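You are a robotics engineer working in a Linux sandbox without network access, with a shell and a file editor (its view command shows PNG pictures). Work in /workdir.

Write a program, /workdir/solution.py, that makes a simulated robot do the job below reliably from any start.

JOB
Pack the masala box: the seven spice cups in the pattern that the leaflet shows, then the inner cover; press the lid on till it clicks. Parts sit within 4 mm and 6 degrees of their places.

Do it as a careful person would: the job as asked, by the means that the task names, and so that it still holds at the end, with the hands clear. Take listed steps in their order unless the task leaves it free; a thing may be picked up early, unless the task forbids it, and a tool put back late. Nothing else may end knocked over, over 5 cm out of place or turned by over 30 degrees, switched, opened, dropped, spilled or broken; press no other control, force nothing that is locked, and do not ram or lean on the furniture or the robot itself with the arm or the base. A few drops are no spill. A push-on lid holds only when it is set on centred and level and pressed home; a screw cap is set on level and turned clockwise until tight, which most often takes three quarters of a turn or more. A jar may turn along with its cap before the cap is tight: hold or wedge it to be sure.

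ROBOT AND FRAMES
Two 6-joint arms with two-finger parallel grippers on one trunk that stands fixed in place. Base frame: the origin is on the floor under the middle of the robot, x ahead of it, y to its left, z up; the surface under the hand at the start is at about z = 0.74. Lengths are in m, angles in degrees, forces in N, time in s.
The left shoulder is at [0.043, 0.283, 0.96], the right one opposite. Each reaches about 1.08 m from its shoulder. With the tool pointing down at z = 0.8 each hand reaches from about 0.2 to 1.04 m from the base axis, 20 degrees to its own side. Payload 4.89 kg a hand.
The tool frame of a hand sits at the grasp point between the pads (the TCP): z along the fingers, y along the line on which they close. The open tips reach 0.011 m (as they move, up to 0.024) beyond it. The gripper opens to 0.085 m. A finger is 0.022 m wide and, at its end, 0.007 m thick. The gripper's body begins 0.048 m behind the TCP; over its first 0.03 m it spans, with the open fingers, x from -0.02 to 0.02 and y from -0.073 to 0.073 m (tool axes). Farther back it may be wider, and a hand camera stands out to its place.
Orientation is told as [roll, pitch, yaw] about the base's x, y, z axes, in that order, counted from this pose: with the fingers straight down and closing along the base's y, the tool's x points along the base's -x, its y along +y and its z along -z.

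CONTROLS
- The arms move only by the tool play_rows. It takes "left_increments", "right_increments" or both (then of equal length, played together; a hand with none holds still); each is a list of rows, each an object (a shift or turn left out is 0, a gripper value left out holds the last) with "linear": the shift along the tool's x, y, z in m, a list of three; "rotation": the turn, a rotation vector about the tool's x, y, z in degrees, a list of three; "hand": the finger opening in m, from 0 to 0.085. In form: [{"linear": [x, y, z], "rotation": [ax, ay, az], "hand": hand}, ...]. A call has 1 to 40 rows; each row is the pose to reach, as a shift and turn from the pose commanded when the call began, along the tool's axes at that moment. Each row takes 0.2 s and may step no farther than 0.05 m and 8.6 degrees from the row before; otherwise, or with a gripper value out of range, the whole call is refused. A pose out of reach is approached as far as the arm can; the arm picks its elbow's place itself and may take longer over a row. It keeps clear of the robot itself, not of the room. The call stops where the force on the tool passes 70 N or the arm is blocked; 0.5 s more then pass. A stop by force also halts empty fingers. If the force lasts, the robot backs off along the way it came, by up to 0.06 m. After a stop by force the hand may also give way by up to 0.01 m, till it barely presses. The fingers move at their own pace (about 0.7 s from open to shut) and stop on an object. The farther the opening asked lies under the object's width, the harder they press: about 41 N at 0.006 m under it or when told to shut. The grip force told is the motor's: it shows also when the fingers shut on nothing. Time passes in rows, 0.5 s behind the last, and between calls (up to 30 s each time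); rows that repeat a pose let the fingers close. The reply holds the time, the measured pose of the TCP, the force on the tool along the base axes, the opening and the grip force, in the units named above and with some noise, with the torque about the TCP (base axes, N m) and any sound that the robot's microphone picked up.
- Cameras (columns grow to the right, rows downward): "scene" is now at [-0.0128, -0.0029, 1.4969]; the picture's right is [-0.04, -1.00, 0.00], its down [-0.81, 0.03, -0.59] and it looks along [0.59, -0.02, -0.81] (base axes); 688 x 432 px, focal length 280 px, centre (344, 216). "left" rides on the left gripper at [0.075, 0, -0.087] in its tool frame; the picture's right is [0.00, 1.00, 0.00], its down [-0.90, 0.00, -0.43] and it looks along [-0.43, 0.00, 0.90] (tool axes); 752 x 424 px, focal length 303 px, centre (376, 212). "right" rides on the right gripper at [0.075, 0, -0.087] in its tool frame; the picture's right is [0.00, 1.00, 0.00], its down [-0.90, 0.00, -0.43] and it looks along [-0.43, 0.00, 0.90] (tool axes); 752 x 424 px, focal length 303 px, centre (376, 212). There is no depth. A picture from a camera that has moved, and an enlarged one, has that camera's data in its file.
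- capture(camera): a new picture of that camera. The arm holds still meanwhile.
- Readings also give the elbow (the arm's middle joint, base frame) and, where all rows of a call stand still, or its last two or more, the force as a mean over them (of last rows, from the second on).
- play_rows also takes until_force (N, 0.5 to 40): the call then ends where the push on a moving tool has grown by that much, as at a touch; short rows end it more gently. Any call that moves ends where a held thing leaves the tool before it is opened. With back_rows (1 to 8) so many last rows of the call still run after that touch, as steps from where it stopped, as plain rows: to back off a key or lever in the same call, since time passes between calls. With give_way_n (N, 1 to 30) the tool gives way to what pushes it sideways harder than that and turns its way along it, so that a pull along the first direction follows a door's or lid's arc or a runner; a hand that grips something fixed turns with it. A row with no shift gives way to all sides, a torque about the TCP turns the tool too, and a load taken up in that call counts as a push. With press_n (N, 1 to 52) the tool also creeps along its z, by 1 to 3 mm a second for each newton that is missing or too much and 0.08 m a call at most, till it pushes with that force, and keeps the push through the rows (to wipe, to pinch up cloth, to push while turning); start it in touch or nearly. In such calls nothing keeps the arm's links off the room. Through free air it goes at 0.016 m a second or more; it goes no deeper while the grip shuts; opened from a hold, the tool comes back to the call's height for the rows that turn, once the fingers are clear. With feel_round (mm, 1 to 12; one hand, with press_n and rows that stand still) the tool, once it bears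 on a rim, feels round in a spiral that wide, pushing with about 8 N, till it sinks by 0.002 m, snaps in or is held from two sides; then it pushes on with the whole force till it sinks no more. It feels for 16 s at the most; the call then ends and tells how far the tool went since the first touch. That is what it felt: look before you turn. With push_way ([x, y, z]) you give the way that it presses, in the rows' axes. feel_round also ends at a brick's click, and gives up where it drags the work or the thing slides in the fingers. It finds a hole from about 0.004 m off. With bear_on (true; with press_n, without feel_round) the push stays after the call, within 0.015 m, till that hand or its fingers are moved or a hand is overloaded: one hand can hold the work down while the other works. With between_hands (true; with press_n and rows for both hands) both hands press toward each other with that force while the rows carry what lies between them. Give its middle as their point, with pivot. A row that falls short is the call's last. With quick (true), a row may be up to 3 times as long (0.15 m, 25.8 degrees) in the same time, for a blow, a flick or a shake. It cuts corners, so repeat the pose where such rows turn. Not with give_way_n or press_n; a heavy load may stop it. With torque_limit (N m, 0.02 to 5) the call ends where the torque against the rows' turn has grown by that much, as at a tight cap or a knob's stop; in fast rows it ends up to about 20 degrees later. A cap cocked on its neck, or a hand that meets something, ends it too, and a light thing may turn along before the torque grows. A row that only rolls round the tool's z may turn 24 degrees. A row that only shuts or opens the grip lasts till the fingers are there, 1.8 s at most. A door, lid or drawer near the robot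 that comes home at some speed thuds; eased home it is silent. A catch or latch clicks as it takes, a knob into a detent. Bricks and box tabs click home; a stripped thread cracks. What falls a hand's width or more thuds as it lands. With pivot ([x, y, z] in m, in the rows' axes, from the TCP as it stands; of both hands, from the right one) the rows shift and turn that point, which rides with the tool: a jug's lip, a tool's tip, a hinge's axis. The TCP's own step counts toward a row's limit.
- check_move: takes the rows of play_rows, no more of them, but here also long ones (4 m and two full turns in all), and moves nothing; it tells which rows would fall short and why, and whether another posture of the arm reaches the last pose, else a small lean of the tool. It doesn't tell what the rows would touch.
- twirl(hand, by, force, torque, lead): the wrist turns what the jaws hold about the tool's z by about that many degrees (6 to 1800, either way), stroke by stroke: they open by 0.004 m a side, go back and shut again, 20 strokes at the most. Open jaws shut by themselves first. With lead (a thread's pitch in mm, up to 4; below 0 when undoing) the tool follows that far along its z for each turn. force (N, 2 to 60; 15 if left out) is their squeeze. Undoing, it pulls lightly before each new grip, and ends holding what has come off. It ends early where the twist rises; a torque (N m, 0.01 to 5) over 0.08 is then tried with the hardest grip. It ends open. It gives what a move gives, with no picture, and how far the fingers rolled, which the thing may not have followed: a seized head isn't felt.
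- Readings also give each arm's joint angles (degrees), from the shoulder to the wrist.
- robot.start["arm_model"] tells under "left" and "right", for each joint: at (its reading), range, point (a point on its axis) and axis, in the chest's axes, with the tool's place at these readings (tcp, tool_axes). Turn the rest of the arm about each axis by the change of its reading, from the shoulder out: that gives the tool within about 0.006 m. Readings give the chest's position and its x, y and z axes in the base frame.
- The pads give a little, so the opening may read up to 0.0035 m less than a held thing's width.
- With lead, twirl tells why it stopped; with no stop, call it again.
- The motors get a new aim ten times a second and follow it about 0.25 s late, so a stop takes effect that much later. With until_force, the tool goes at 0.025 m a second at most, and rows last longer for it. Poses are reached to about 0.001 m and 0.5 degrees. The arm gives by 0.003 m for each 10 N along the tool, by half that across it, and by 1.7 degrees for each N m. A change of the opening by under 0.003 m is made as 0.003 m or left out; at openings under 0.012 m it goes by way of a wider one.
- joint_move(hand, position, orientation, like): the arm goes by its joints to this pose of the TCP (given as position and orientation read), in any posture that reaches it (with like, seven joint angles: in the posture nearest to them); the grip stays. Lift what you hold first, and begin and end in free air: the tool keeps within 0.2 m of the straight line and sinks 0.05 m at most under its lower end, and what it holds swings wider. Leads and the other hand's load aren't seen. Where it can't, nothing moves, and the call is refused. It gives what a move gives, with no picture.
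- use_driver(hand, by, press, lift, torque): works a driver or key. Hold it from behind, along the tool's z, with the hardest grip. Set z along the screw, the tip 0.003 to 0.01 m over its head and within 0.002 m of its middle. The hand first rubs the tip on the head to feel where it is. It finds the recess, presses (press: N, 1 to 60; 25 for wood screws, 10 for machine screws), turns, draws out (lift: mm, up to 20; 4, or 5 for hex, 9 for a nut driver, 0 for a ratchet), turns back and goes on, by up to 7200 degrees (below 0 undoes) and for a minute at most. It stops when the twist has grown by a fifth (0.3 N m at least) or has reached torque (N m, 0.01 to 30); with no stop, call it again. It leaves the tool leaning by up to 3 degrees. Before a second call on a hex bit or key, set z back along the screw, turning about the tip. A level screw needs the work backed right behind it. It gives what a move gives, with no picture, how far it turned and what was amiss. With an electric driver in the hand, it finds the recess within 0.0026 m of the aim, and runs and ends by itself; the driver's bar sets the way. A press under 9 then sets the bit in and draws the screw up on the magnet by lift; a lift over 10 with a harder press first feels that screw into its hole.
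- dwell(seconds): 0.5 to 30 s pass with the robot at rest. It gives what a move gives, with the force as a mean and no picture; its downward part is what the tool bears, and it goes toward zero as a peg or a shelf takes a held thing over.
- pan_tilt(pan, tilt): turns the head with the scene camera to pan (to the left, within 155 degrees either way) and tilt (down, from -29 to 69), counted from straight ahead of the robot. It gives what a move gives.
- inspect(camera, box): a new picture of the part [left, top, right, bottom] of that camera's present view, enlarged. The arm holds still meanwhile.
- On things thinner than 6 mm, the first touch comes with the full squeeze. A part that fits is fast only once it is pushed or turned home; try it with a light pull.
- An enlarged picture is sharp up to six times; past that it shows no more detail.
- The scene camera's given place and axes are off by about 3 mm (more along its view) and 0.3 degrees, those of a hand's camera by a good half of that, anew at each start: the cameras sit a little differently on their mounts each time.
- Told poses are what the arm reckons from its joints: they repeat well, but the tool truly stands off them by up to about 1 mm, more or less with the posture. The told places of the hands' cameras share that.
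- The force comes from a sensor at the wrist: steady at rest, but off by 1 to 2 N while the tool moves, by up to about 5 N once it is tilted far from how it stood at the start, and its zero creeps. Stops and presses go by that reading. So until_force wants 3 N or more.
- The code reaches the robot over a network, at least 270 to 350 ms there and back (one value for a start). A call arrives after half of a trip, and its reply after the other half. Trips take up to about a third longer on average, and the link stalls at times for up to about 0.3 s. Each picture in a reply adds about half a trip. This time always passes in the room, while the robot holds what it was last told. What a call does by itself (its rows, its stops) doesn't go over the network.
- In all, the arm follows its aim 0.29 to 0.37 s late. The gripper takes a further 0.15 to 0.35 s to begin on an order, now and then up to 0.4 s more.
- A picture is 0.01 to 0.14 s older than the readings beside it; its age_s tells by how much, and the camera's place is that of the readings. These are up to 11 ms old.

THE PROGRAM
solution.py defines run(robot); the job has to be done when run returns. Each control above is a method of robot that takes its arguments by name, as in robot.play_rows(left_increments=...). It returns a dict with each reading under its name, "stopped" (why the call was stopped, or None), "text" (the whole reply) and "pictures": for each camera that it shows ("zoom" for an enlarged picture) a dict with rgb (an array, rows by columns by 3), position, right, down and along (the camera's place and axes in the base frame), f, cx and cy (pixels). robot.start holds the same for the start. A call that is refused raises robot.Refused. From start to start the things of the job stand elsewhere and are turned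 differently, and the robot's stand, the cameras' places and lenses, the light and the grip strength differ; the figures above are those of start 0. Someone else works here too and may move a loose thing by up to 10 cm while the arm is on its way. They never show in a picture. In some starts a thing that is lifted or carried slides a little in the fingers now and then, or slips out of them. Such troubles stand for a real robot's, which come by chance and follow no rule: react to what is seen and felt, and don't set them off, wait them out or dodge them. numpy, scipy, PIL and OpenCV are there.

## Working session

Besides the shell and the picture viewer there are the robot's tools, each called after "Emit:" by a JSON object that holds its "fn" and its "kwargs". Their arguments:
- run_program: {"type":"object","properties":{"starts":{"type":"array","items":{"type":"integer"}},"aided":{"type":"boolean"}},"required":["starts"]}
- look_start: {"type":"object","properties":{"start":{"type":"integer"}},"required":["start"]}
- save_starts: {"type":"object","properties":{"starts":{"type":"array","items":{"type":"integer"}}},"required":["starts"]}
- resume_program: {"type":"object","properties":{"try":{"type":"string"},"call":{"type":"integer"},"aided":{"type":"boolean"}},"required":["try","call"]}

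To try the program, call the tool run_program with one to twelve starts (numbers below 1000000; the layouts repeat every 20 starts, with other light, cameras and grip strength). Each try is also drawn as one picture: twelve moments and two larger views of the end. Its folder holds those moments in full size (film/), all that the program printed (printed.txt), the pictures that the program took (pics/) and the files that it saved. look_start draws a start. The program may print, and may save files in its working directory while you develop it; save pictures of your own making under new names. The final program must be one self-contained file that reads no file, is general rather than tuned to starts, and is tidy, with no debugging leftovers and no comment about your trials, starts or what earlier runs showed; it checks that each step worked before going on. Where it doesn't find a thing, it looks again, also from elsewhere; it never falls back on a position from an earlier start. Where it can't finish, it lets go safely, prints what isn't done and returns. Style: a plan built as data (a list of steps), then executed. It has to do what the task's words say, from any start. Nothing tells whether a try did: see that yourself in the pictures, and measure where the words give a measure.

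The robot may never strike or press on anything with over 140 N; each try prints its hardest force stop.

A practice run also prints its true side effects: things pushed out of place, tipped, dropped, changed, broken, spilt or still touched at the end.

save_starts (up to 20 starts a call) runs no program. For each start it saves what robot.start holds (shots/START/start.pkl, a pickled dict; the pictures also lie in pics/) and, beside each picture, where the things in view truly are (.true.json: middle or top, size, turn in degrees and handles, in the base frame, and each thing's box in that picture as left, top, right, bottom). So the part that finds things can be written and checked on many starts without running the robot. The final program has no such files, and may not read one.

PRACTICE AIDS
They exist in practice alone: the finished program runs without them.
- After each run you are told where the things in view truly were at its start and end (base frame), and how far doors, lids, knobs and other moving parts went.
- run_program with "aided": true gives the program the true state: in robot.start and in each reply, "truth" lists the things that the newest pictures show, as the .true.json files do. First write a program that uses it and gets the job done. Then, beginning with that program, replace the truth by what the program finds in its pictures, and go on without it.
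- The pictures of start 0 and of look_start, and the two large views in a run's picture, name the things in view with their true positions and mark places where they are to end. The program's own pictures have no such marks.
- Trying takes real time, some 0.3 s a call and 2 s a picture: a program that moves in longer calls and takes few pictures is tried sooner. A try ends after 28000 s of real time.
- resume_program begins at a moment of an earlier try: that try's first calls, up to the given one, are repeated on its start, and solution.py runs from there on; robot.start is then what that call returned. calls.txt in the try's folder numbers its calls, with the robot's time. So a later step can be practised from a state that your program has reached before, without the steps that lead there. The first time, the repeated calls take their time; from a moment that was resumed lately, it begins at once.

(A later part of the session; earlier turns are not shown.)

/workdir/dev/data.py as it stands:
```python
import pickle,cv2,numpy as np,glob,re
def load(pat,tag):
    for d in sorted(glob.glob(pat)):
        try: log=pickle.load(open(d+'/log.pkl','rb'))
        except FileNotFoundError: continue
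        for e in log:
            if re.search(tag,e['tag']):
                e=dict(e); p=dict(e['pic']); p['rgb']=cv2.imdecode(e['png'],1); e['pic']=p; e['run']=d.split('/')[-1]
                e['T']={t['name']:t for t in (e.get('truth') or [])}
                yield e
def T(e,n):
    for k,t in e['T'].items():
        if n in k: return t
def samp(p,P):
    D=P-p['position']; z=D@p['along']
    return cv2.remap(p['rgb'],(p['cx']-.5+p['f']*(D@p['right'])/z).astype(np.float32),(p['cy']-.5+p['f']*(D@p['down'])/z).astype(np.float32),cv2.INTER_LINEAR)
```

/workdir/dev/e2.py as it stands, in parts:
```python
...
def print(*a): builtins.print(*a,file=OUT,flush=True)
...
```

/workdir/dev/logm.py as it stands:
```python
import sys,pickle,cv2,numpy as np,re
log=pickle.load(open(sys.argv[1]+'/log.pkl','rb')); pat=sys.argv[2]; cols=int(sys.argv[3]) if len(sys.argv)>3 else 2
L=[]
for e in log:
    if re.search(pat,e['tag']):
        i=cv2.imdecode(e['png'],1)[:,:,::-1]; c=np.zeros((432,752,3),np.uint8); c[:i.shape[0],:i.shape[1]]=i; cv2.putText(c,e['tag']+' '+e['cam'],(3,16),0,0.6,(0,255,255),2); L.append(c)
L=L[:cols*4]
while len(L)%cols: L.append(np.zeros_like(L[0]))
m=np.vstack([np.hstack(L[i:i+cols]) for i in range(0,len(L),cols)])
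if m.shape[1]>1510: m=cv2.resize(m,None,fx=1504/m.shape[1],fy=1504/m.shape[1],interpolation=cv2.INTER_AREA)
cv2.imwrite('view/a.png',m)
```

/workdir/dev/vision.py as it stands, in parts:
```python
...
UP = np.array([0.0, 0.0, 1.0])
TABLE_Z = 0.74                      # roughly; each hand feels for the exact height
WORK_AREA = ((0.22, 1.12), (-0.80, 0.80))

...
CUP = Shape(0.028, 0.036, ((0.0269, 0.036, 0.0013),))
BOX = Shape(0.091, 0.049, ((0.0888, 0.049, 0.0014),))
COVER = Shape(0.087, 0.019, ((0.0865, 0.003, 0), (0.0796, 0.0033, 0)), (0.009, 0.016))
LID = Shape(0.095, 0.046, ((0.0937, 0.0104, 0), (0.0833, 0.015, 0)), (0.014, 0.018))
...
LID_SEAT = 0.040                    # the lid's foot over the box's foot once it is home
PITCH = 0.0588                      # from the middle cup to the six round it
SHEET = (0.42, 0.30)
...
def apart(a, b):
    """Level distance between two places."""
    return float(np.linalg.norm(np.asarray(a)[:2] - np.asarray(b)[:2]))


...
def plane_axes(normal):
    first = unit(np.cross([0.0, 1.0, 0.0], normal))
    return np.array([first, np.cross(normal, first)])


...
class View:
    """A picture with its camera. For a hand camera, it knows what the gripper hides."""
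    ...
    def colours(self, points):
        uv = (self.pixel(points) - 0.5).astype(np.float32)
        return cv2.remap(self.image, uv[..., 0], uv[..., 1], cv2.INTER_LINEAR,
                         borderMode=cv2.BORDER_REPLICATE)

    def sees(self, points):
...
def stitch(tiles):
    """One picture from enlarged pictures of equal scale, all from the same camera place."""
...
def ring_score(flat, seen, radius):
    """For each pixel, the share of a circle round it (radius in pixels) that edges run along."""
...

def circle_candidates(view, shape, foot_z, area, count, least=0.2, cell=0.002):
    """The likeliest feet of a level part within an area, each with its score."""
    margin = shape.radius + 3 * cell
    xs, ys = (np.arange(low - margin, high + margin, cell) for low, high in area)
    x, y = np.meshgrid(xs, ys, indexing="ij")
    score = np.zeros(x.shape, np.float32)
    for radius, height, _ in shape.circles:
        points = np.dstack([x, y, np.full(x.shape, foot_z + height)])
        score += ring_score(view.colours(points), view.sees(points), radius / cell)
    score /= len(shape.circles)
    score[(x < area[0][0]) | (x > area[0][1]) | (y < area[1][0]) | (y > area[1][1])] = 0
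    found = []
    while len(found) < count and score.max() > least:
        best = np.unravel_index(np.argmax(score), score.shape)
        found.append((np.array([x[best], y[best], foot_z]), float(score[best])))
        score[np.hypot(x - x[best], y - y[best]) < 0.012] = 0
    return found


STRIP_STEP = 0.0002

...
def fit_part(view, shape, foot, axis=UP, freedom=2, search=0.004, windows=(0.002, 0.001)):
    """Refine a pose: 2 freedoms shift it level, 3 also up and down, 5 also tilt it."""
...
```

```bash
cd /workdir && cat dev/t3.py dev/t4.py; python3 - <<'E'
import json,glob,numpy as np
for s in range(20):
    T={}
    for f in glob.glob(f'shots/{s}/pics/*.true.json'):
        for t in json.load(open(f))['things']: T[t['name']]=t
    def g(n):
        r=[t for k,t in T.items() if n in k]
        return r[0] if r else None
    out=f'{s:2d} '
    for n in ('round masala','inner cover','domed','leaflet'):
        t=g(n); out+=n[:5]+' '+(str(t['centre'][:2]) if t else '-')+' '
    out+=' yaw '+str(g('leaflet')['yaw'] if g('leaflet') else '-')
    cups=[t['centre'][:2] for k,t in T.items() if 'cup' in k]
    print(out); print('     ',cups)
E
```

```text
import sys; sys.path.insert(0,'dev')
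from data import *; from vision import *
import time
np.set_printoptions(precision=2,suppress=True,linewidth=200)
for run in ('4','10','11','12','15','16'):
    E=list(load('runs/008_start'+run,'tile|overview')); v=View(stitch([e['pic'] for e in E[2:]])); TT={}
    for e in E: TT.update(e['T'])
    def who(p):
        d,n=min((apart(p,t['centre']),n) for n,t in TT.items()); return f"{n.split()[0][:5]}{d*1e3:.0f}" if d<0.06 else f"?({p[0]:.2f},{p[1]:.2f})"
    t0=time.time()
    for nm,sh,k in (('cup',CUP,11),('box',BOX,4),('cov',COVER,4),('lid',LID,4)):
        C=circle_candidates(v,sh,0.74,WORK_AREA,0.002,k)
        F=[fit_part(v,sh,c) for c in C]
        print(run,nm,' '.join(f"{who(f.foot)}:{f.support:.2f}" for f in F))
    print(time.time()-t0)
import sys; sys.path.insert(0,'dev')
from data import *; from vision import *
import time,json,itertools
np.set_printoptions(precision=2,suppress=True,linewidth=200)
ORDER=['coriander','cumin','cardamom','salt','mustard','chilli','turmeric']
def test(name,v,TT,vz=None):
    sh=find_sheet(v); tl=TT.get('masala box leaflet')
    if sh is None: print(name,'no sheet'); return
    pat=read_pattern(vz or v,sh)
    if pat is None: print(name,'no pattern',sh.mean(0)); return
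    feet=[np.array([*[t for k,t in TT.items() if n in k][0]['centre'][:2],0.74]) for n in ORDER]
    C=circle_candidates(v,CUP,0.74,WORK_AREA,30)
    sc=[max([s for c,s in C if apart(c,f)<0.02]+[0]) for f in feet]; oth,oc=max([(s,tuple(c)) for c,s in C if min(apart(c,f) for f in feet)>0.05])
    feet=[max([(s,tuple(c)) for c,s in C if apart(c,f)<0.02]+[(0,tuple(f))])[1] for f in feet]; feet=np.array(feet)
    col=[spice_colour(v,f)-table_colour(v,CUP,f) for f in feet]
    pr=[c for _,c in pat]; m=match_to_print(pr,col)
    st=lambda c:(np.array(c)-np.mean(c,0))/(np.array(c)-np.mean(c,0)).std()
    G=colour_gaps(st(pr),st(col)); mg=min((G[i,j]+G[j,i]-G[i,i]-G[j,j],i,j) for i in range(7) for j in range(i))
    print(name,round(pat[5][0]+360,1),'OK' if list(m)==list(range(7)) else m,'margin %.2f %d %d'%mg,'cup scores %.2f other %.2f'%(min(sc),oth),np.array(oc[:2]))
for run in ('4','10','11','12','15','16'):
    E=list(load('runs/008_start'+run,'tile|overview')); v=View(stitch([e['pic'] for e in E[2:]])); TT={}
    for e in E: TT.update(e['T'])
    test('base'+run,View(E[1]['pic']),TT); test('tile'+run,v,TT)
for s in range(20):
    d=pickle.load(open(f'shots/{s}/start.pkl','rb')); TT={t['name']:t for t in json.load(open(f'shots/{s}/pics/000_scene.true.json'))['things']}
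    test(f's{s}',View(d['pictures']['scene']),TT)
 0 round [0.599, -0.044] inner [0.699, -0.258] domed [0.694, 0.331] leafl [0.924, -0.063]  yaw -89.0
      [[0.383, -0.262], [0.436, -0.119], [0.67, -0.517], [0.433, 0.116], [0.5, -0.282], [0.368, 0.222], [0.791, -0.445]]
 1 round [0.73, -0.09] inner [0.788, -0.344] domed [0.8, 0.132] leafl -  yaw -
      [[0.57, -0.059], [0.583, 0.047], [0.629, -0.361], [0.813, 0.295], [0.673, -0.517], [0.692, 0.303], [0.898, -0.5]]
 2 round [0.65, -0.093] inner [0.629, -0.355] domed [0.643, 0.165] leafl [0.919, -0.115]  yaw -89.0
      [[0.47, -0.438], [0.473, -0.206], [0.37, -0.271], [0.61, 0.335], [0.388, -0.059], [0.444, 0.083], [0.52, -0.538]]
 3 round [0.642, 0.068] inner [0.692, -0.236] domed [0.678, 0.316] leafl [0.916, -0.04]  yaw -90.0
      [[0.487, -0.258], [0.447, 0.012], [0.387, -0.307], [0.472, 0.243], [0.533, -0.11], [0.429, 0.118], [0.723, -0.434]]
 4 round [0.786, -0.084] inner [0.933, -0.447] domed [0.864, 0.134] leafl -  yaw -
      [[0.635, -0.338], [0.564, -0.014], [0.603, -0.237], [0.597, 0.33], [0.828, -0.228], [0.687, 0.066], [0.768, -0.518]]
 5 round [0.702, -0.094] inner [0.74, -0.341] domed [0.697, 0.161] leafl [0.967, -0.125]  yaw -88.0
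      [[0.56, -0.328], [0.533, -0.224], [0.53, -0.424], [0.527, 0.306], [0.771, -0.547], [0.519, 0.005], [0.584, -0.528]]
 6 round [0.629, 0.056] inner [0.701, -0.168] domed [0.735, 0.406] leafl [0.912, 0.039]  yaw -89.0
      [[0.397, -0.075], [0.679, 0.218], [0.539, -0.091], [0.448, 0.473], [0.575, -0.402], [0.391, 0.234], [0.538, -0.254]]
 7 round [0.64, 0.022] inner [0.852, -0.305] domed [0.7, 0.232] leafl [0.915, 0.043]  yaw -92.0
      [[0.575, -0.252], [0.452, -0.123], [0.467, -0.432], [0.458, 0.35], [0.677, -0.183], [0.493, 0.145], [0.478, -0.284]]
 8 round [0.727, -0.043] inner [0.757, -0.383] domed [0.754, 0.176] leafl [0.974, -0.04]  yaw -90.0
      [[0.543, -0.074], [0.47, 0.025], [0.652, -0.197], [0.547, 0.169], [0.577, 0.056], [0.633, 0.336], [0.546, -0.427]]
 9 round [0.73, 0.01] inner [0.807, -0.194] domed [0.796, 0.239] leafl -  yaw -
      [[0.594, -0.418], [0.509, 0.087], [0.598, -0.278], [0.636, 0.147], [0.555, -0.078], [0.567, 0.278], [0.849, -0.386]]
10 round [0.824, 0.005] inner [0.896, -0.375] domed [0.808, 0.25] leafl -  yaw -
      [[0.618, -0.031], [0.642, 0.164], [0.827, -0.178], [0.618, 0.329], [0.523, -0.228], [0.592, 0.057], [0.524, -0.087]]
11 round [0.679, -0.002] inner [0.746, -0.232] domed [0.728, 0.261] leafl -  yaw -
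      [[0.818, -0.025], [0.531, 0.005], [0.439, -0.041], [0.403, 0.157], [0.575, -0.311], [0.563, 0.232], [0.758, -0.398]]
12 round [0.714, -0.097] inner [0.726, -0.327] domed [0.753, 0.138] leafl -  yaw -
      [[0.446, -0.414], [0.549, -0.115], [0.547, -0.274], [0.515, 0.224], [0.705, -0.497], [0.698, 0.312], [0.533, -0.425]]
13 round [0.675, -0.093] inner [0.745, -0.342] domed [0.752, 0.241] leafl [0.973, -0.084]  yaw -90.0
      [[0.473, -0.235], [0.494, 0.328], [0.536, -0.377], [0.8, 0.059], [0.504, -0.055], [0.429, 0.193], [0.578, -0.531]]
14 round [0.678, -0.028] inner [0.717, -0.244] domed [0.712, 0.193] leafl -  yaw -
      [[0.476, -0.338], [0.511, 0.014], [0.452, -0.443], [0.682, 0.39], [0.543, -0.249], [0.442, 0.213], [0.75, -0.427]]
15 round [0.709, -0.161] inner [0.732, -0.383] domed [0.753, 0.071] leafl [0.966, -0.152]  yaw -90.0
      [[0.532, -0.26], [0.603, 0.128], [0.415, -0.367], [0.498, 0.258], [0.519, -0.354], [0.496, -0.046], [0.733, -0.608]]
16 round [0.638, 0.064] inner [0.75, -0.25] domed [0.534, 0.472] leafl -  yaw -
      [[0.558, -0.122], [0.553, 0.251], [0.532, -0.31], [0.408, 0.075], [0.692, -0.095], [0.739, 0.422], [0.448, -0.066]]
17 round [0.764, -0.048] inner [0.765, -0.297] domed [0.739, 0.219] leafl -  yaw -
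      [[0.581, -0.262], [0.601, -0.033], [0.468, -0.264], [0.573, 0.28], [0.522, -0.398], [0.565, 0.064], [0.743, -0.521]]
18 round [0.65, -0.038] inner [0.702, -0.292] domed [0.703, 0.188] leafl [0.926, -0.013]  yaw -90.0
      [[0.428, -0.257], [0.487, -0.018], [0.447, -0.472], [0.514, 0.397], [0.379, -0.05], [0.447, 0.145], [0.527, -0.281]]
19 round [0.74, 0.014] inner [0.734, -0.218] domed [0.721, 0.264] leafl -  yaw -
      [[0.585, -0.245], [0.417, 0.047], [0.496, -0.242], [0.523, 0.328], [0.499, -0.144], [0.542, -0.007], [0.82, -0.445]]
```

```bash
cd /workdir && python3 - <<'E'
import json,glob,numpy as np,pickle
for s in range(20):
    T={}
    for f in glob.glob(f'shots/{s}/pics/*.true.json'):
        for t in json.load(open(f))['things']: T[t['name']]=t
    def g(n):
        r=[t for k,t in T.items() if n in k]
        return r[0]['yaw'] if r else None
    d=pickle.load(open(f'shots/{s}/start.pkl','rb'))
    print(s,[g(n) for n in ('round masala','inner cover','domed','leaflet')],d['left_position'],d['right_position'],d['left_orientation'],d['right_orientation'],d['head pan, tilt'])
print(d.keys())
print(d['arm_model'])
E
cat dev/pol.py | head -30; ls view
```

```text
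0 [-94.0, -93.0, -70.0, -89.0] [0.6674, 0.209, 1.0074] [0.6144, -0.3516, 0.9813] [0.0, 0.0, 0.1] [0.0, 0.1, 0.1] [-2.2, 53.9]
1 [-90.0, -92.0, -90.0, None] [0.5644, 0.252, 1.0244] [0.5221, -0.2046, 0.9924] [0.0, 0.0, 0.0] [-0.1, 0.1, -0.1] [-9.6, 47.6]
2 [-80.0, -101.0, -84.0, -89.0] [0.5252, 0.1963, 1.0298] [0.5852, -0.298, 0.9867] [0.0, 0.0, 0.0] [0.0, -0.1, 0.2] [-12.4, 53.5]
3 [-9.0, 105.0, 178.0, -90.0] [0.6791, 0.3313, 1.077] [0.6421, -0.2281, 1.074] [0.0, 0.1, 0.0] [0.1, -0.1, 0.0] [1.0, 53.9]
4 [-88.0, 0.0, -89.0, None] [0.6645, 0.3182, 0.9947] [0.6283, -0.3019, 1.0748] [0.0, 0.0, 0.1] [0.0, 0.0, 0.0] [-8.6, 47.1]
5 [-93.0, -80.0, -105.0, -88.0] [0.545, 0.1318, 1.0195] [0.6286, -0.2901, 1.0449] [0.0, 0.0, 0.0] [0.0, 0.1, 0.1] [-4.9, 48.9]
6 [-91.0, -93.0, -109.0, -89.0] [0.5872, 0.5028, 1.0694] [0.6297, -0.1446, 0.9928] [0.0, 0.0, 0.0] [0.0, 0.0, 0.0] [0.3, 53.4]
7 [-94.0, -163.0, -90.0, -92.0] [0.5787, 0.2534, 1.0407] [0.512, -0.2277, 1.0786] [0.0, 0.0, 0.0] [0.0, 0.0, 0.0] [0.2, 51.6]
8 [-90.0, 155.0, -88.0, -90.0] [0.5395, 0.246, 1.0603] [0.6648, -0.2746, 1.0516] [0.0, 0.1, -0.1] [0.0, 0.0, 0.0] [-8.6, 50.0]
9 [-90.0, -91.0, -7.0, None] [0.6768, 0.2845, 1.0141] [0.5458, -0.1247, 1.0395] [0.0, 0.0, 0.0] [-0.1, 0.0, 0.1] [-1.0, 47.8]
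10 [-85.0, 92.0, -88.0, None] [0.7273, 0.3252, 0.9914] [0.5204, -0.2086, 1.0893] [0.0, 0.0, 0.0] [0.0, 0.0, 0.0] [-4.3, 47.2]
11 [-91.0, -92.0, -104.0, None] [0.5059, 0.2419, 1.0517] [0.7113, -0.3043, 1.0118] [-0.3, 0.0, 0.1] [-0.1, -0.1, 0.1] [1.9, 51.4]
12 [9.0, -85.0, -81.0, None] [0.5475, 0.2794, 0.9912] [0.5982, -0.2779, 1.0295] [0.0, 0.0, 0.0] [0.0, -0.1, 0.0] [-2.7, 49.9]
13 [-87.0, -101.0, 172.0, -90.0] [0.6198, 0.2478, 1.0027] [0.6811, -0.2369, 1.0453] [0.0, 0.0, 0.1] [0.0, 0.0, 0.0] [-7.0, 51.4]
14 [-88.0, -78.0, -86.0, None] [0.6283, 0.3198, 1.0427] [0.5469, -0.1234, 1.0839] [0.0, 0.0, 0.1] [0.1, 0.0, 0.1] [-4.9, 52.0]
15 [81.0, -175.0, -89.0, -90.0] [0.6185, 0.2085, 1.0027] [0.6285, -0.2769, 1.0041] [0.0, 0.0, 0.0] [0.0, 0.0, 0.0] [-10.8, 50.9]
16 [-89.0, 3.0, -109.0, None] [0.5435, 0.3135, 1.0615] [0.5438, -0.1394, 1.0527] [0.0, 0.1, 0.1] [-0.2, 0.0, -0.1] [14.5, 51.4]
17 [-90.0, -81.0, 87.0, None] [0.5351, 0.1683, 1.003] [0.6213, -0.3264, 0.9831] [0.0, 0.0, 0.1] [0.0, 0.0, 0.0] [-4.8, 49.8]
18 [-92.0, -108.0, -95.0, -90.0] [0.5607, 0.2882, 1.0598] [0.6087, -0.2048, 1.0638] [0.0, 0.0, 0.1] [0.0, 0.0, 0.0] [-1.4, 52.6]
19 [-82.0, -100.0, -91.0, None] [0.6058, 0.3489, 1.0812] [0.5502, -0.2441, 0.9987] [-0.1, 0.0, 0.0] [0.0, 0.1, 0.0] [-2.6, 50.5]
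dict_keys(['stopped', 'text', 'time_s', 'left_position', 'left_orientation', 'left_wrist_force', 'left_wrist_torque', 'left_opening', 'left_grasp_force', 'left_joint angles', 'left_elbow', 'right_position', 'right_orientation', 'right_wrist_force', 'right_wrist_torque', 'right_opening', 'right_grasp_force', 'right_joint angles', 'right_elbow', 'chest position', 'chest axes', 'head pan, tilt', 'pictures', 'arm_model'])
{'left': {'at': [-6.72, 6.23, 0.0, 92.46, 98.72, 89.94, -6.73], 'range': [[-170.0, 170.0], [-95.0, 112.0], [0.0, 0.0], [2.0, 164.0], [-66.0, 273.0], [-170.0, 170.0], [-175.0, 175.0]], 'point': [[0.06, 0.42, 0.0], [0.0762, 0.2829, 0.0], [0.0762, 0.2829, 0.0], [0.1066, 0.4184, 0.4225], [0.4915, 0.4638, 0.3633], [0.5063, 0.3377, 0.3633], [0.6057, 0.3493, 0.2633]], 'axis': [[0.0, 0.0, -1.0], [-0.117, 0.9931, 0.0], [0.0, 0.0, 0.0], [-0.117, 0.9931, 0.0], [0.117, -0.9931, 0.0], [0.9931, 0.117, 0.0006], [-0.0007, 0.0009, 1.0]], 'slides': [False, False, False, False, False, False, False], 'tcp': [0.6058, 0.3491, 0.1213], 'tool_axes': [[-1.0, 0.0002, -0.0007], [0.0002, 1.0, -0.0009], [0.0007, -0.0009, -1.0]]}, 'right': {'at': [4.84, 5.16, 0.0, 106.15, 111.25, 89.99, 4.82], 'range': [[-170.0, 170.0], [-95.0, 112.0], [0.0, 0.0], [2.0, 164.0], [-66.0, 273.0], [-170.0, 170.0], [-175.0, 175.0]], 'point': [[0.06, -0.42, 0.0], [0.0484, -0.2825, 0.0], [0.0484, -0.2825, 0.0], [0.0975, -0.4098, 0.4233], [0.4614, -0.379, 0.2808], [0.4507, -0.2524, 0.2808], [0.5502, -0.244, 0.1807]], 'axis': [[0.0, 0.0, 1.0], [-0.0844, 0.9964, 0.0], [0.0, 0.0, 0.0], [-0.0844, 0.9964, 0.0], [0.0844, -0.9964, 0.0], [-0.9964, -0.0844, 0.0011], [-0.0011, 0.0001, -1.0]], 'slides': [False, False, False, False, False, False, False], 'tcp': [0.5501, -0.244, 0.0386], 'tool_axes': [[-1.0, -0.0005, 0.0011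], [-0.0005, 1.0, 0.0001], [-0.0011, 0.0001, -1.0]]}}
import sys; sys.path.insert(0,'dev')
from data import *
def pol(p,c,z,r,w=0.008):
    a=np.radians(np.arange(0,360,1.0)); R=r+np.arange(-w,w,0.0002)
    P=np.stack([c[0]+R[:,None]*np.cos(a),c[1]+R[:,None]*np.sin(a),np.full((len(R),len(a)),z)],-1)
    im=samp(p,P); im[len(R)//2,::6]=(0,255,255); return im
L=[]
for e in load('runs/008_start1[12]','^look .*(chilli|carda|must|salt|cumin|cori)'):
    t=T(e,e['tag'][5:]); L.append(pol(e['pic'],t['centre'],t['foot_top_z'][1],0.028))
for e in list(load('runs/008_start1[12]','^held .*(chilli|carda|must|salt|cumin|cori)'))[:8]:
    t=T(e,e['tag'][5:]); L.append(pol(e['pic'],t['centre'],t['centre'][2]+.018,0.028))
for e in list(load('runs/008_start1[12]','^placed must'))[:8]:
  for n in ('chilli','carda','must','salt'):
    t=T(e,n); L.append(pol(e['pic'],t['centre'],0.780,0.028))
for e in list(load('runs/008_start1[12]','^calib|over salt|box before'))[::2][:12]:
    t=T(e,'round masala'); L.append(pol(e['pic'],t['centre'],0.789,0.091))
for e in list(load('runs/008_start1[12]','^look inner|held inner')):
    t=T(e,'inner'); L.append(pol(e['pic'],t['centre'],t['foot_top_z'][0]+.004,0.083))
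for e in list(load('runs/008_start1[12]','^look domed|held domed')):
    t=T(e,'domed'); L.append(pol(e['pic'],t['centre'],t['foot_top_z'][0]+.012,0.089))
L=[np.pad(i,((0,4),(0,6),(0,0)),constant_values=255) for i in L]
while len(L)%4: L.append(L[0]*0)
cv2.imwrite('view/a.png',np.vstack([np.hstack(L[i:i+4]) for i in range(0,len(L),4)])[:,:,::-1])
a.png
b.png
scenes0.png
scenes12.png
scenes18.png
scenes6.png
```

```bash
cd /workdir && python3 dev/logm.py runs/008_start12 'calib|placed must' 2
```

```text
(no output)
```

View /workdir/view/a.png

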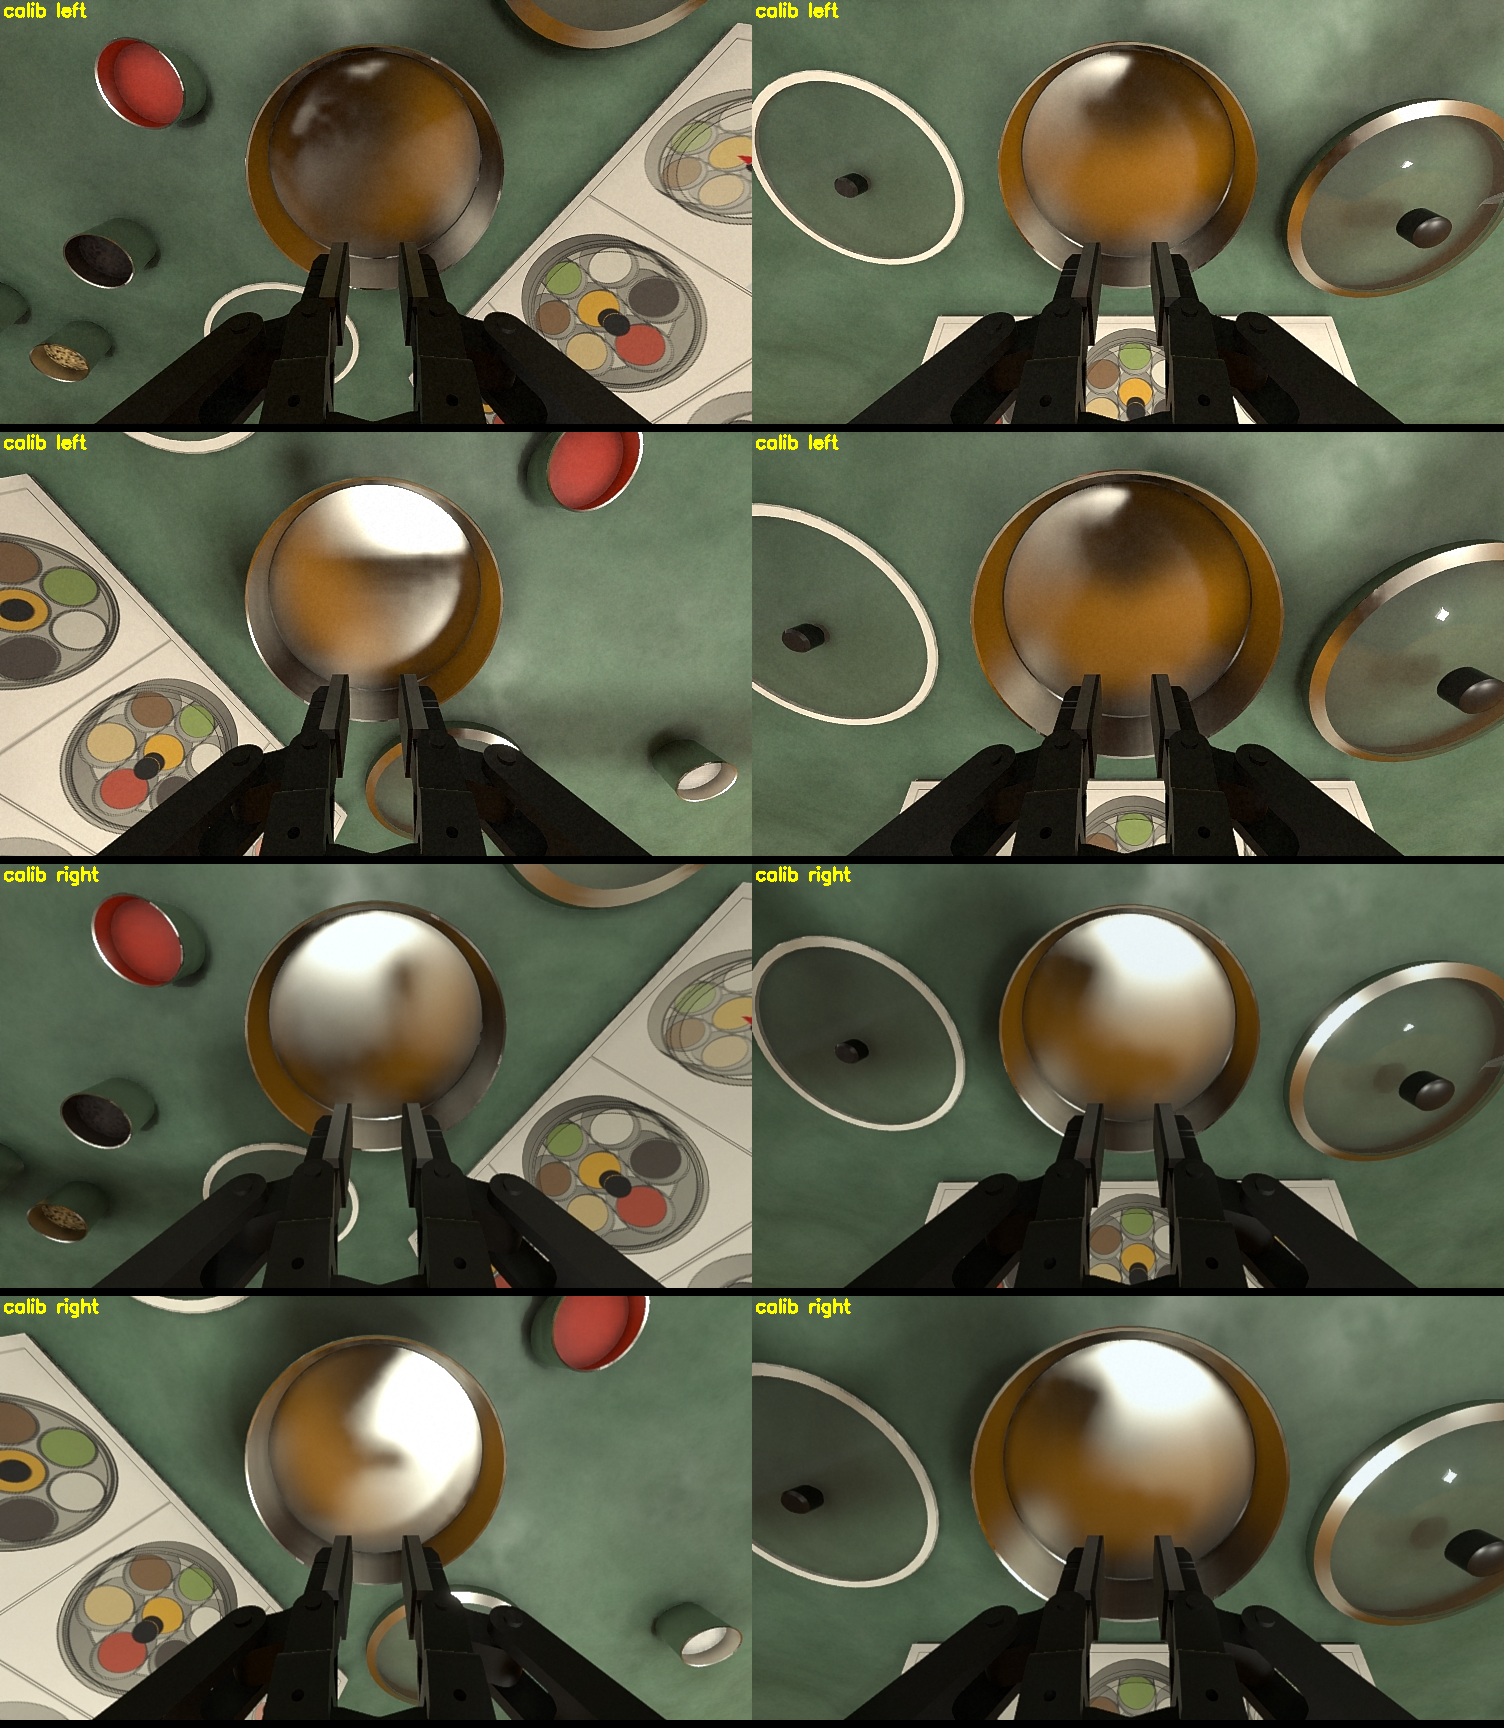

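```bash
cd /workdir && ls runs/008_start12/pics | head -8; ls runs/008_start12/pics | wc -l; ls runs/008_start12/film; cat runs/008_start12/printed.txt | head; ls runs; du -sh runs; df -h . | tail -1; nproc; grep -h -A12 "^   set.*" runs/008_start12/out.txt | tail -22 | cut -c1-200
```

```text
000_left.json
000_left.png
000_right.json
000_right.png
000_scene.json
000_scene.png
004_scene.json
004_scene.png
158
00_0s.png
01_16s.png
02_39s.png
03_70s.png
04_87s.png
05_113s.png
06_137s.png
07_172s.png
08_209s.png
09_260s.png
10_308s.png
11_352s.png
002_start1
003_start0
004_start0
005_start0
006_start0
007_start0
008_start10
008_start11
008_start12
008_start15
008_start16
008_start4
478M	runs
/dev/vda        252G  1.9G   80G   3% /
2
["stopped in row 12 (right hand): the force on the tool changed by as much as was asked; the commanded pose now lies on the row's line, as far along as the tool got"]
([0.713, -0.097, 0.789], 0, [0.78, 0.799])
([0.713, -0.097, 0.789], 0, [0.78, 0.799]) ([0.714, -0.097, 0.764], 0, [0.74, 0.789])
touch domed t 318.3 [0.7531, 0.1385, 0.7852] [-0.1, -0.2, 0.1] F [-0.3, -0.4, 0.5] M [0.07, -0.04, 0.0] op 0.0503 g 0.1 stop 
grip t 321.1 [0.7531, 0.1384, 0.7894] [0.4, 0.3, 0.1] F [-0.3, -0.4, 0.8] M [0.12, 0.15, -0.04] op 0.0275 g 34.7 stop 
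[]
held t 323.0 [0.7526, 0.1387, 0.8591] [-0.1, -0.1, 0.1] F [0.4, -0.5, -1.9] M [0.08, 0.07, -0.02] op 0.0275 g 34.2 stop 
[]
domed left off [  0.4   0.3 -26.1] [  0.4   0.2 -26.1] ([0.713, -0.097, 0.833], 1, [0.808, 0.857])
   set t 332.5 [0.7136, -0.0971, 0.831] [0.1, -0.1, 0.1] F [-0.1, -0.3, -0.1] M [0.14, 0.05, 0.0] op 0.0275 g 34.7 stop stopped in row 13 (left hand): the force on the tool changed
["stopped in row 13 (left hand): the force on the tool changed by as much as was asked; the commanded pose now lies on the row's line, as far along as the tool got"]
([0.714, -0.097, 0.805], 0, [0.781, 0.829])
press 10 t 335.2 [0.7138, -0.0972, 0.8305] [0.3, 0.1, 0.1] F [-0.4, 0.0, 8.9] M [0.18, 0.17, 0.01] op 0.0275 g 34.7 stop 
[]
([0.714, -0.097, 0.804], 0, [0.781, 0.827])
press 15 t 337.9 [0.7141, -0.0975, 0.8304] [0.3, 0.1, 0.1] F [-1.1, -1.6, 12.6] M [0.22, 0.17, 0.01] op 0.0275 g 35.1 stop 
[]
([0.714, -0.097, 0.804], 0, [0.781, 0.827])
press 20 t 340.6 [0.7138, -0.0975, 0.8293] [0.3, 0.0, 0.1] F [-3.8, 2.6, 18.3] M [0.17, 0.17, -0.01] op 0.0275 g 35.0 stop 
['heard: snap']
([0.714, -0.097, 0.803], 0, [0.78, 0.826])
([0.714, -0.097, 0.803], 0, [0.78, 0.826]) ([0.714, -0.097, 0.764], 0, [0.74, 0.789])
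```

```bash
cd /workdir && cp solution.py dev/proto_solution.py && cat > solution.py <<'E'
import numpy as np
from scipy.spatial.transform import Rotation as Rot
R0=np.diag([-1.,1.,-1.])
def ori(r,p,y): return Rot.from_euler('xyz',[r,p,y],degrees=True).as_matrix()@R0
def run(robot):
    out=open('out.txt','w')
    for h,sg in (('left',1),('right',-1)):
        P=np.array(robot.start[h+'_position']); R=ori(*robot.start[h+'_orientation'])
        def go(goal,yaw,hold=0,hand=None,tag=''):
            nonlocal P,R
            G=ori(0,0,yaw); d=(np.array(goal)-P)@R; rv=Rot.from_matrix(R.T@G).as_rotvec(degrees=True)
            n=int(np.clip(np.ceil(max(np.linalg.norm(d)/0.048,np.linalg.norm(rv)/8)*np.pi/2),1,40))
            rows=[{'linear':list(d*f),'rotation':list(rv*f)} for f in list((1-np.cos(np.pi*np.arange(1,n+1)/n))/2)+[1]*hold]
            if hand is not None:
                for r in rows: r['hand']=hand
            r=robot.play_rows(**{h+'_increments':rows}); P=np.array(goal,float); R=G
            print(h,tag,np.round((np.array(r[h+'_position'])-P)*1e3,1),np.round(np.array(r[h+'_orientation'])-[0,0,yaw],1),file=out)
        for a,yaw in (([0.5,0.4*sg,0.9],0),([0.75,0.0,0.9],60),([0.45,0.2*sg,0.9],0),([0.8,0.1*sg,0.9],-60)):
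            a=np.array(a); go(a,yaw,tag='far ')
            r=robot.capture(camera=h); print(h,'cap ',np.round((np.array(r[h+'_position'])-P)*1e3,1),np.round(np.array(r[h+'_orientation'])-[0,0,yaw],1),file=out)
            go(a,yaw,tag='same'); go(a,yaw,hold=3,tag='same'); go(a+[0.001,0,0],yaw,tag='1mm '); go(a+[0.001,0,-0.04],yaw,tag='down'); go(a+[0.001,0,-0.04],yaw,hand=0.039,tag='grip'); go(a+[0.001,0,-0.04],yaw,hand=0.022,tag='grip')
        go([0.5,0.5*sg,1.08],0)
    print(list(r.keys()),file=out)
E
```

```text
(no output)
```

Emit:
{"fn": "run_program", "kwargs": {"starts": [0], "aided": true}}

```text
start 0: the program crashed; ended at 3 s after 2 calls; force stops 0; side effects: none; picture: runs/009_start0/film.png
truly, at the start (base frame, m): round masala box middle [0.599, -0.044, 0.764], turned -94.0 degrees; turmeric cup middle [0.383, -0.262, 0.758], turned -4.0 degrees; chilli powder cup middle [0.436, -0.119, 0.758], turned 132.0 degrees; mustard seed cup middle [0.67, -0.517, 0.758], turned -120.0 degrees; salt cup middle [0.433, 0.116, 0.758], turned -103.0 degrees; cardamom cup middle [0.5, -0.282, 0.758], turned -6.0 degrees; cumin cup middle [0.368, 0.222, 0.758], turned -54.0 degrees; coriander seed cup middle [0.791, -0.445, 0.758], turned -69.0 degrees; white-rimmed inner cover middle [0.699, -0.258, 0.749], turned -93.0 degrees; domed masala box lid middle [0.694, 0.331, 0.763], turned -70.0 degrees; masala box leaflet middle [0.924, -0.063, 0.873], turned -89.0 degrees
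truly, at the end (base frame, m): round masala box middle [0.599, -0.044, 0.764], turned -94.0 degrees; turmeric cup middle [0.383, -0.262, 0.758], turned -4.0 degrees; chilli powder cup middle [0.436, -0.119, 0.758], turned 132.0 degrees; mustard seed cup middle [0.67, -0.517, 0.758], turned -120.0 degrees; salt cup middle [0.433, 0.116, 0.758], turned -103.0 degrees; cardamom cup middle [0.5, -0.282, 0.758], turned -6.0 degrees; cumin cup middle [0.368, 0.222, 0.758], turned -54.0 degrees; coriander seed cup middle [0.791, -0.445, 0.758], turned -69.0 degrees; white-rimmed inner cover middle [0.699, -0.258, 0.749], turned -93.0 degrees; domed masala box lid middle [0.694, 0.331, 0.763], turned -70.0 degrees; masala box leaflet middle [0.924, -0.063, 0.873], turned -89.0 degrees
Traceback (most recent call last):
  File "solution.py", line 20, in run
    r=robot.capture(camera=h); print(h,'cap ',np.round((np.array(r[h+'_position'])-P)*1e3,1),np.round(np.array(r[h+'_orientation'])-[0,0,yaw],1),file=out)
                                                                 ~^^^^^^^^^^^^^^^
KeyError: 'left_position'
```

```bash
cd /workdir && python3 - <<'E'
s=open('solution.py').read()
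old=s[s.index("            r=robot.capture(camera=h)"):s.index("            go(a,yaw,tag='same'); go(a,yaw,hold=3")]
new='''            r=robot.capture(camera=h); p=r['pictures'][h]; A=np.array([p['right'],p['down'],p['along']]).T; Rt=A@CA.T; Pt=np.array(p['position'])-Rt@CP
            print(h,'cap ',np.round((Pt-P)*1e3,1),np.round(Rot.from_matrix(Rt@R0).as_euler('xyz',degrees=True)-[0,0,yaw],1),file=out)
'''
s=s.replace(old,new).replace("        def go(","        p=robot.start['pictures'][h]; CA=R.T@np.array([p['right'],p['down'],p['along']]).T; CP=R.T@(np.array(p['position'])-P); print(CA,CP,file=out)\n        def go(")
s=s.replace("print(list(r.keys()),file=out)","print(list(r.keys()),r['text'],{k:v for k,v in p.items() if k!='rgb'},file=out)")
open('solution.py','w').write(s)
E
```

```text
(no output)
```

Emit:
{"fn": "run_program", "kwargs": {"starts": [0], "aided": true}}

```text
start 0: the program ran to its end; ended at 107 s after 66 calls; force stops 0; side effects: none; picture: runs/010_start0/film.png
truly, at the start (base frame, m): round masala box middle [0.599, -0.044, 0.764], turned -94.0 degrees; turmeric cup middle [0.383, -0.262, 0.758], turned -4.0 degrees; chilli powder cup middle [0.436, -0.119, 0.758], turned 132.0 degrees; mustard seed cup middle [0.67, -0.517, 0.758], turned -120.0 degrees; salt cup middle [0.433, 0.116, 0.758], turned -103.0 degrees; cardamom cup middle [0.5, -0.282, 0.758], turned -6.0 degrees; cumin cup middle [0.368, 0.222, 0.758], turned -54.0 degrees; coriander seed cup middle [0.791, -0.445, 0.758], turned -69.0 degrees; white-rimmed inner cover middle [0.699, -0.258, 0.749], turned -93.0 degrees; domed masala box lid middle [0.694, 0.331, 0.763], turned -70.0 degrees; masala box leaflet middle [0.924, -0.063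, 0.873], turned -89.0 degrees
truly, at the end (base frame, m): round masala box middle [0.599, -0.044, 0.764], turned -94.0 degrees; turmeric cup middle [0.383, -0.262, 0.758], turned -4.0 degrees; chilli powder cup middle [0.436, -0.119, 0.758], turned 132.0 degrees; mustard seed cup middle [0.67, -0.517, 0.758], turned -120.0 degrees; salt cup middle [0.433, 0.116, 0.758], turned -103.0 degrees; cardamom cup middle [0.5, -0.282, 0.758], turned -6.0 degrees; cumin cup middle [0.368, 0.222, 0.758], turned -54.0 degrees; coriander seed cup middle [0.791, -0.445, 0.758], turned -69.0 degrees; white-rimmed inner cover middle [0.699, -0.258, 0.749], turned -93.0 degrees; domed masala box lid middle [0.694, 0.331, 0.763], turned -70.0 degrees
```

```bash
cd /workdir && cat runs/010_start0/out.txt
```

```text
[[ 1.54668740e-04 -9.02901766e-01 -4.29900218e-01]
 [ 1.00000179e+00  2.24140277e-04 -2.50317426e-04]
 [ 4.00000000e-04 -4.29900000e-01  9.02900000e-01]] [ 0.07529971  0.00023142 -0.0868    ]
left far  [ 0.4 -0.1 -0.4] [0.  0.  0.1]
left cap  [ 0.6 -0.1  0.1] [-0.  -0.   0.1]
left same [ 0.5 -0.3 -0.3] [0.  0.  0.1]
left same [ 0.5 -0.3 -0.3] [0.  0.  0.1]
left 1mm  [ 0.5 -0.3 -0.2] [0.  0.  0.1]
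left down [-0.5 -0.3  0.2] [0.  0.  0.1]
left grip [-0.4 -0.2  0.2] [0.  0.  0.1]
left grip [-0.4 -0.2  0.2] [0.  0.  0.1]
left far  [-0.8 -0.9 -0.5] [ 0.1 -0.1 -0.1]
left cap  [-0.3 -0.  -0.3] [ 0.  -0.  -0.1]
left same [-0.6 -0.5 -0.4] [ 0.  -0.1 -0.1]
left same [-0.6 -0.5 -0.4] [ 0.  -0.1 -0.1]
left 1mm  [-0.3 -0.7 -0.6] [ 0.  -0.1 -0.1]
left down [ 0.  -0.1 -0.6] [ 0.  -0.1 -0.1]
left grip [ 0.1  0.  -0.5] [ 0.  -0.1 -0.1]
left grip [ 0.1  0.  -0.5] [ 0.  -0.1 -0.1]
left far  [-0.4 -0.1 -0.1] [ 0.1 -0.2 -0.1]
left cap  [ 0.1 -0.1 -0.3] [ 0.1 -0.1 -0.1]
left same [ 0.4 -0.3 -0.2] [ 0.1 -0.1 -0.1]
left same [ 0.4 -0.3 -0.2] [ 0.1 -0.1 -0.1]
left 1mm  [ 0.4 -0.3 -0.3] [ 0.1 -0.1 -0.1]
left down [-0.3 -0.2 -0.2] [ 0.1 -0.1 -0.1]
left grip [-0.2 -0.2 -0.2] [ 0.1 -0.1 -0.1]
left grip [-0.2 -0.2 -0.2] [ 0.1 -0.1 -0.1]
left far  [ 0.2 -0.3 -0.2] [ 0.   0.  -0.1]
left cap  [-0.1 -0.1  0.1] [ 0.1 -0.1 -0. ]
left same [ 0.2  0.  -0.2] [0.1 0.  0. ]
left same [ 0.2  0.  -0.2] [0.1 0.  0. ]
left 1mm  [ 0.2  0.  -0.3] [0.1 0.  0. ]
left down [0.3 0.  0. ] [0.1 0.  0. ]
left grip [0.2 0.  0.2] [0.1 0.  0. ]
left grip [0.2 0.  0.2] [0.1 0.  0. ]
left  [-0.4  0.1 -0.6] [ 0.  -0.1 -0.2]
[[-1.24742162e-03 -9.02650771e-01 -4.30274027e-01]
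 [ 9.99999350e-01 -5.76731169e-04 -1.54822105e-03]
 [ 1.19782466e-03 -4.30276077e-01  9.02650405e-01]] [ 0.07535074  0.00053125 -0.08676862]
right far  [ 0.2 -0.6 -0.3] [0. 0. 0.]
right cap  [ 0.4 -0.7 -0.1] [0.  0.1 0.1]
right same [ 0.4 -0.3 -0.2] [0.  0.1 0. ]
right same [ 0.4 -0.3 -0.2] [0.  0.1 0. ]
right 1mm  [-0.6 -0.3 -0.2] [0.  0.1 0. ]
right down [-0.3 -0.6  0.3] [0.  0.1 0.1]
right grip [-0.4 -0.6  0.4] [0.  0.  0.1]
right grip [-0.4 -0.6  0.4] [0.  0.  0.1]
right far  [ 0.6 -0.6 -0.7] [-0.1  0.1 -0.2]
right cap  [ 0.7 -0.3 -0.4] [-0.   0.1 -0.2]
right same [ 0.7 -0.9 -0.7] [-0.1  0.1 -0.3]
right same [ 0.7 -0.9 -0.7] [-0.1  0.1 -0.3]
right 1mm  [ 0.6 -0.8 -0.5] [-0.1  0.1 -0.3]
right down [ 0.2 -0.7 -0.3] [-0.1  0.1 -0.3]
right grip [ 0.4 -0.8 -0.1] [-0.1  0.1 -0.3]
right grip [ 0.4 -0.8 -0.2] [-0.1  0.1 -0.3]
right far  [ 0.1 -0.4 -0.5] [0.  0.  0.1]
right cap  [ 0.3 -0.5 -0. ] [ 0.  -0.   0.2]
right same [ 0.4 -0.3 -0.4] [ 0.  -0.1  0.1]
right same [ 0.4 -0.3 -0.4] [ 0.  -0.1  0.1]
right 1mm  [ 0.2 -0.4 -0.3] [ 0.  -0.1  0.1]
right down [ 0.4 -0.2  0. ] [ 0.  -0.1  0.1]
right grip [ 0.2 -0.3 -0.3] [ 0.  -0.1  0.1]
right grip [ 0.2 -0.3 -0.3] [ 0.  -0.1  0.1]
right far  [-0.1 -0.6  0.1] [-0.1 -0.1 -0.2]
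right cap  [-0.5 -0.2 -0.3] [-0.  -0.1 -0.1]
right same [ 0.1 -0.3 -0.2] [ 0.  -0.1 -0.1]
right same [ 0.1 -0.3 -0.2] [ 0.  -0.1 -0.1]
right 1mm  [ 0.1 -0.1 -0.3] [-0.1 -0.1 -0.1]
right down [ 0.4 -0.2  0.2] [-0.1 -0.1 -0.1]
right grip [ 0.5 -0.2  0.4] [ 0.  -0.1 -0.1]
right grip [ 0.5 -0.2  0.4] [ 0.  -0.1 -0.1]
right  [-0.4  0.1 -0.4] [0.1 0.1 0. ]
['stopped', 'text', 'taken', 'truth', 'pictures'] taken {'position': array([ 0.7624, -0.0345,  0.9864]), 'right': array([ 0.8673,  0.4979, -0.002 ]), 'down': array([ 0.4499, -0.7819,  0.4315]), 'along': array([ 0.2133, -0.3752, -0.9021]), 'f': 302.7, 'cx': 376.0, 'cy': 212.0, 'age_s': 0.038}
```

```bash
cd /workdir && python3 - <<'E'
s=open('dev/vision.py').read()
a=s.index("def circle_candidates"); b=s.index("STRIP_STEP = 0.0002")
s=s[:a]+'''def circle_candidates(view, shape, foot, axis, span, count, least=0.2, cell=0.002):
    """The likeliest feet of a part within `span` of a guess, across its axis, with scores."""
    margin = shape.radius + 3 * cell
    u, v = np.meshgrid(*(np.arange(-half - margin, half + margin, cell) for half in span),
                       indexing="ij")
    feet = foot + np.dstack([u, v]) @ plane_axes(axis)
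    score = np.zeros(u.shape, np.float32)
    for radius, height, _ in shape.circles:
        points = feet + height * axis
        score += ring_score(view.colours(points), view.sees(points), radius / cell)
    score /= len(shape.circles)
    score[(np.abs(u) > span[0]) | (np.abs(v) > span[1])] = 0
    found = []
    while len(found) < count and score.max() > least:
        best = np.unravel_index(np.argmax(score), score.shape)
        found.append((feet[best], float(score[best])))
        score[np.hypot(u - u[best], v - v[best]) < 0.012] = 0
    return found


'''+s[b:]
s=s.replace("PITCH = 0.0588 ","PITCH = 0.058  ")
s=s.replace("WORK_AREA = ((0.22, 1.12), (-0.80, 0.80))","WORK_MIDDLE = np.array([0.67, 0.0, TABLE_Z])\nWORK_SPAN = (0.45, 0.80)")
open('dev/vision.py','w').write(s)
E
cat > dev/t6.py <<'E'
import sys; sys.path.insert(0,'dev')
from data import *; from vision import *
import time
for run in ('4','10','11','12','15','16'):
    E=list(load('runs/008_start'+run,'tile|overview')); v=View(stitch([e['pic'] for e in E[2:]])); TT={}
    for e in E: TT.update(e['T'])
    def who(p):
        d,n=min((apart(p,t['centre']),n) for n,t in TT.items()); return f"{n.split()[0][:4]}{d*1e3:.0f}" if d<0.1 else f"?({p[0]:.2f},{p[1]:.2f})"
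    t0=time.time()
    for nm,sh,k in (('cup',CUP,10),('box',BOX,4),('cov',COVER,3),('lid',LID,3)):
        C=circle_candidates(v,sh,WORK_MIDDLE,UP,WORK_SPAN,k)
        F=[fit_part(v,sh,c) for c,s in C]
        print(run,nm,' '.join(f"{who(f.foot)}:{s*100:.0f}/{f.support*100:.0f}" for f,(c,s) in zip(F,C)))
    print(round(time.time()-t0,1))
E
python3 dev/t6.py
```

```text
4 cup turm5:92/85 chil5:90/85 salt7:90/59 must4:83/72 cumi7:80/66 cori6:78/54 card7:73/62 chil29:59/24 salt32:56/32 ?(1.08,-0.06):53/38
4 box dome55:92/50 roun8:85/72 dome61:72/48 roun61:61/28
4 cov whit10:96/76 dome16:63/35 dome7:62/34
4 lid dome8:86/73 whit28:65/36 dome19:61/47
2.8
10 cup turm3:92/66 salt4:91/51 chil3:91/69 must3:89/52 cumi3:84/83 cori3:81/77 card2:78/79 cori20:58/34 turm23:56/19 card21:55/32
10 box dome46:93/68 roun2:82/70 dome53:77/44 roun54:63/26
10 cov whit2:97/82 dome12:64/24 dome17:63/32
10 lid dome3:89/88 whit18:66/28 dome16:65/28
2.8
11 cup salt4:92/42 chil5:91/91 turm8:91/70 must4:85/76 cumi6:85/57 card6:82/66 cori6:77/46 must15:68/36 salt14:66/22 chil18:61/22
11 box dome39:92/68 roun6:81/52 dome45:72/52 dome40:56/38
11 cov whit6:97/83 dome4:61/35 whit6:60/78
11 lid dome7:87/87 whit17:67/33 dome7:60/32
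2.8
12 cup turm3:91/82 salt3:90/57 chil3:89/83 must2:87/66 cumi3:86/52 card5:80/54 cori3:74/66 chil24:64/23 salt25:55/28 must26:54/35
12 box dome43:91/62 roun4:82/75 dome50:77/42 roun52:59/29
12 cov whit4:97/77 whit12:65/24 dome13:63/31
12 lid dome2:89/90 whit20:65/20 dome17:63/22
2.7
15 cup turm8:92/79 chil5:92/72 salt4:90/47 cumi6:85/53 must9:83/54 cori16:81/70 card9:80/61 salt21:61/26 salt10:60/44 chil20:54/29
15 box dome37:88/57 roun10:80/48 dome43:67/51 roun41:64/34
15 cov whit13:95/46 dome5:61/35 whit9:60/37
15 lid dome5:87/61 whit4:72/39 whit9:61/33
2.4
16 cup salt4:91/40 turm4:89/60 chil3:89/83 must5:85/61 cumi4:80/53 card4:78/62 cori4:75/70 salt20:67/24 roun30:65/20 salt11:59/46
16 box dome42:94/53 roun5:84/59 dome47:72/41 dome49:61/22
16 cov whit4:98/84 dome12:70/31 dome12:64/30
16 lid dome3:90/98 dome17:67/30 whit20:65/24
2.5
```

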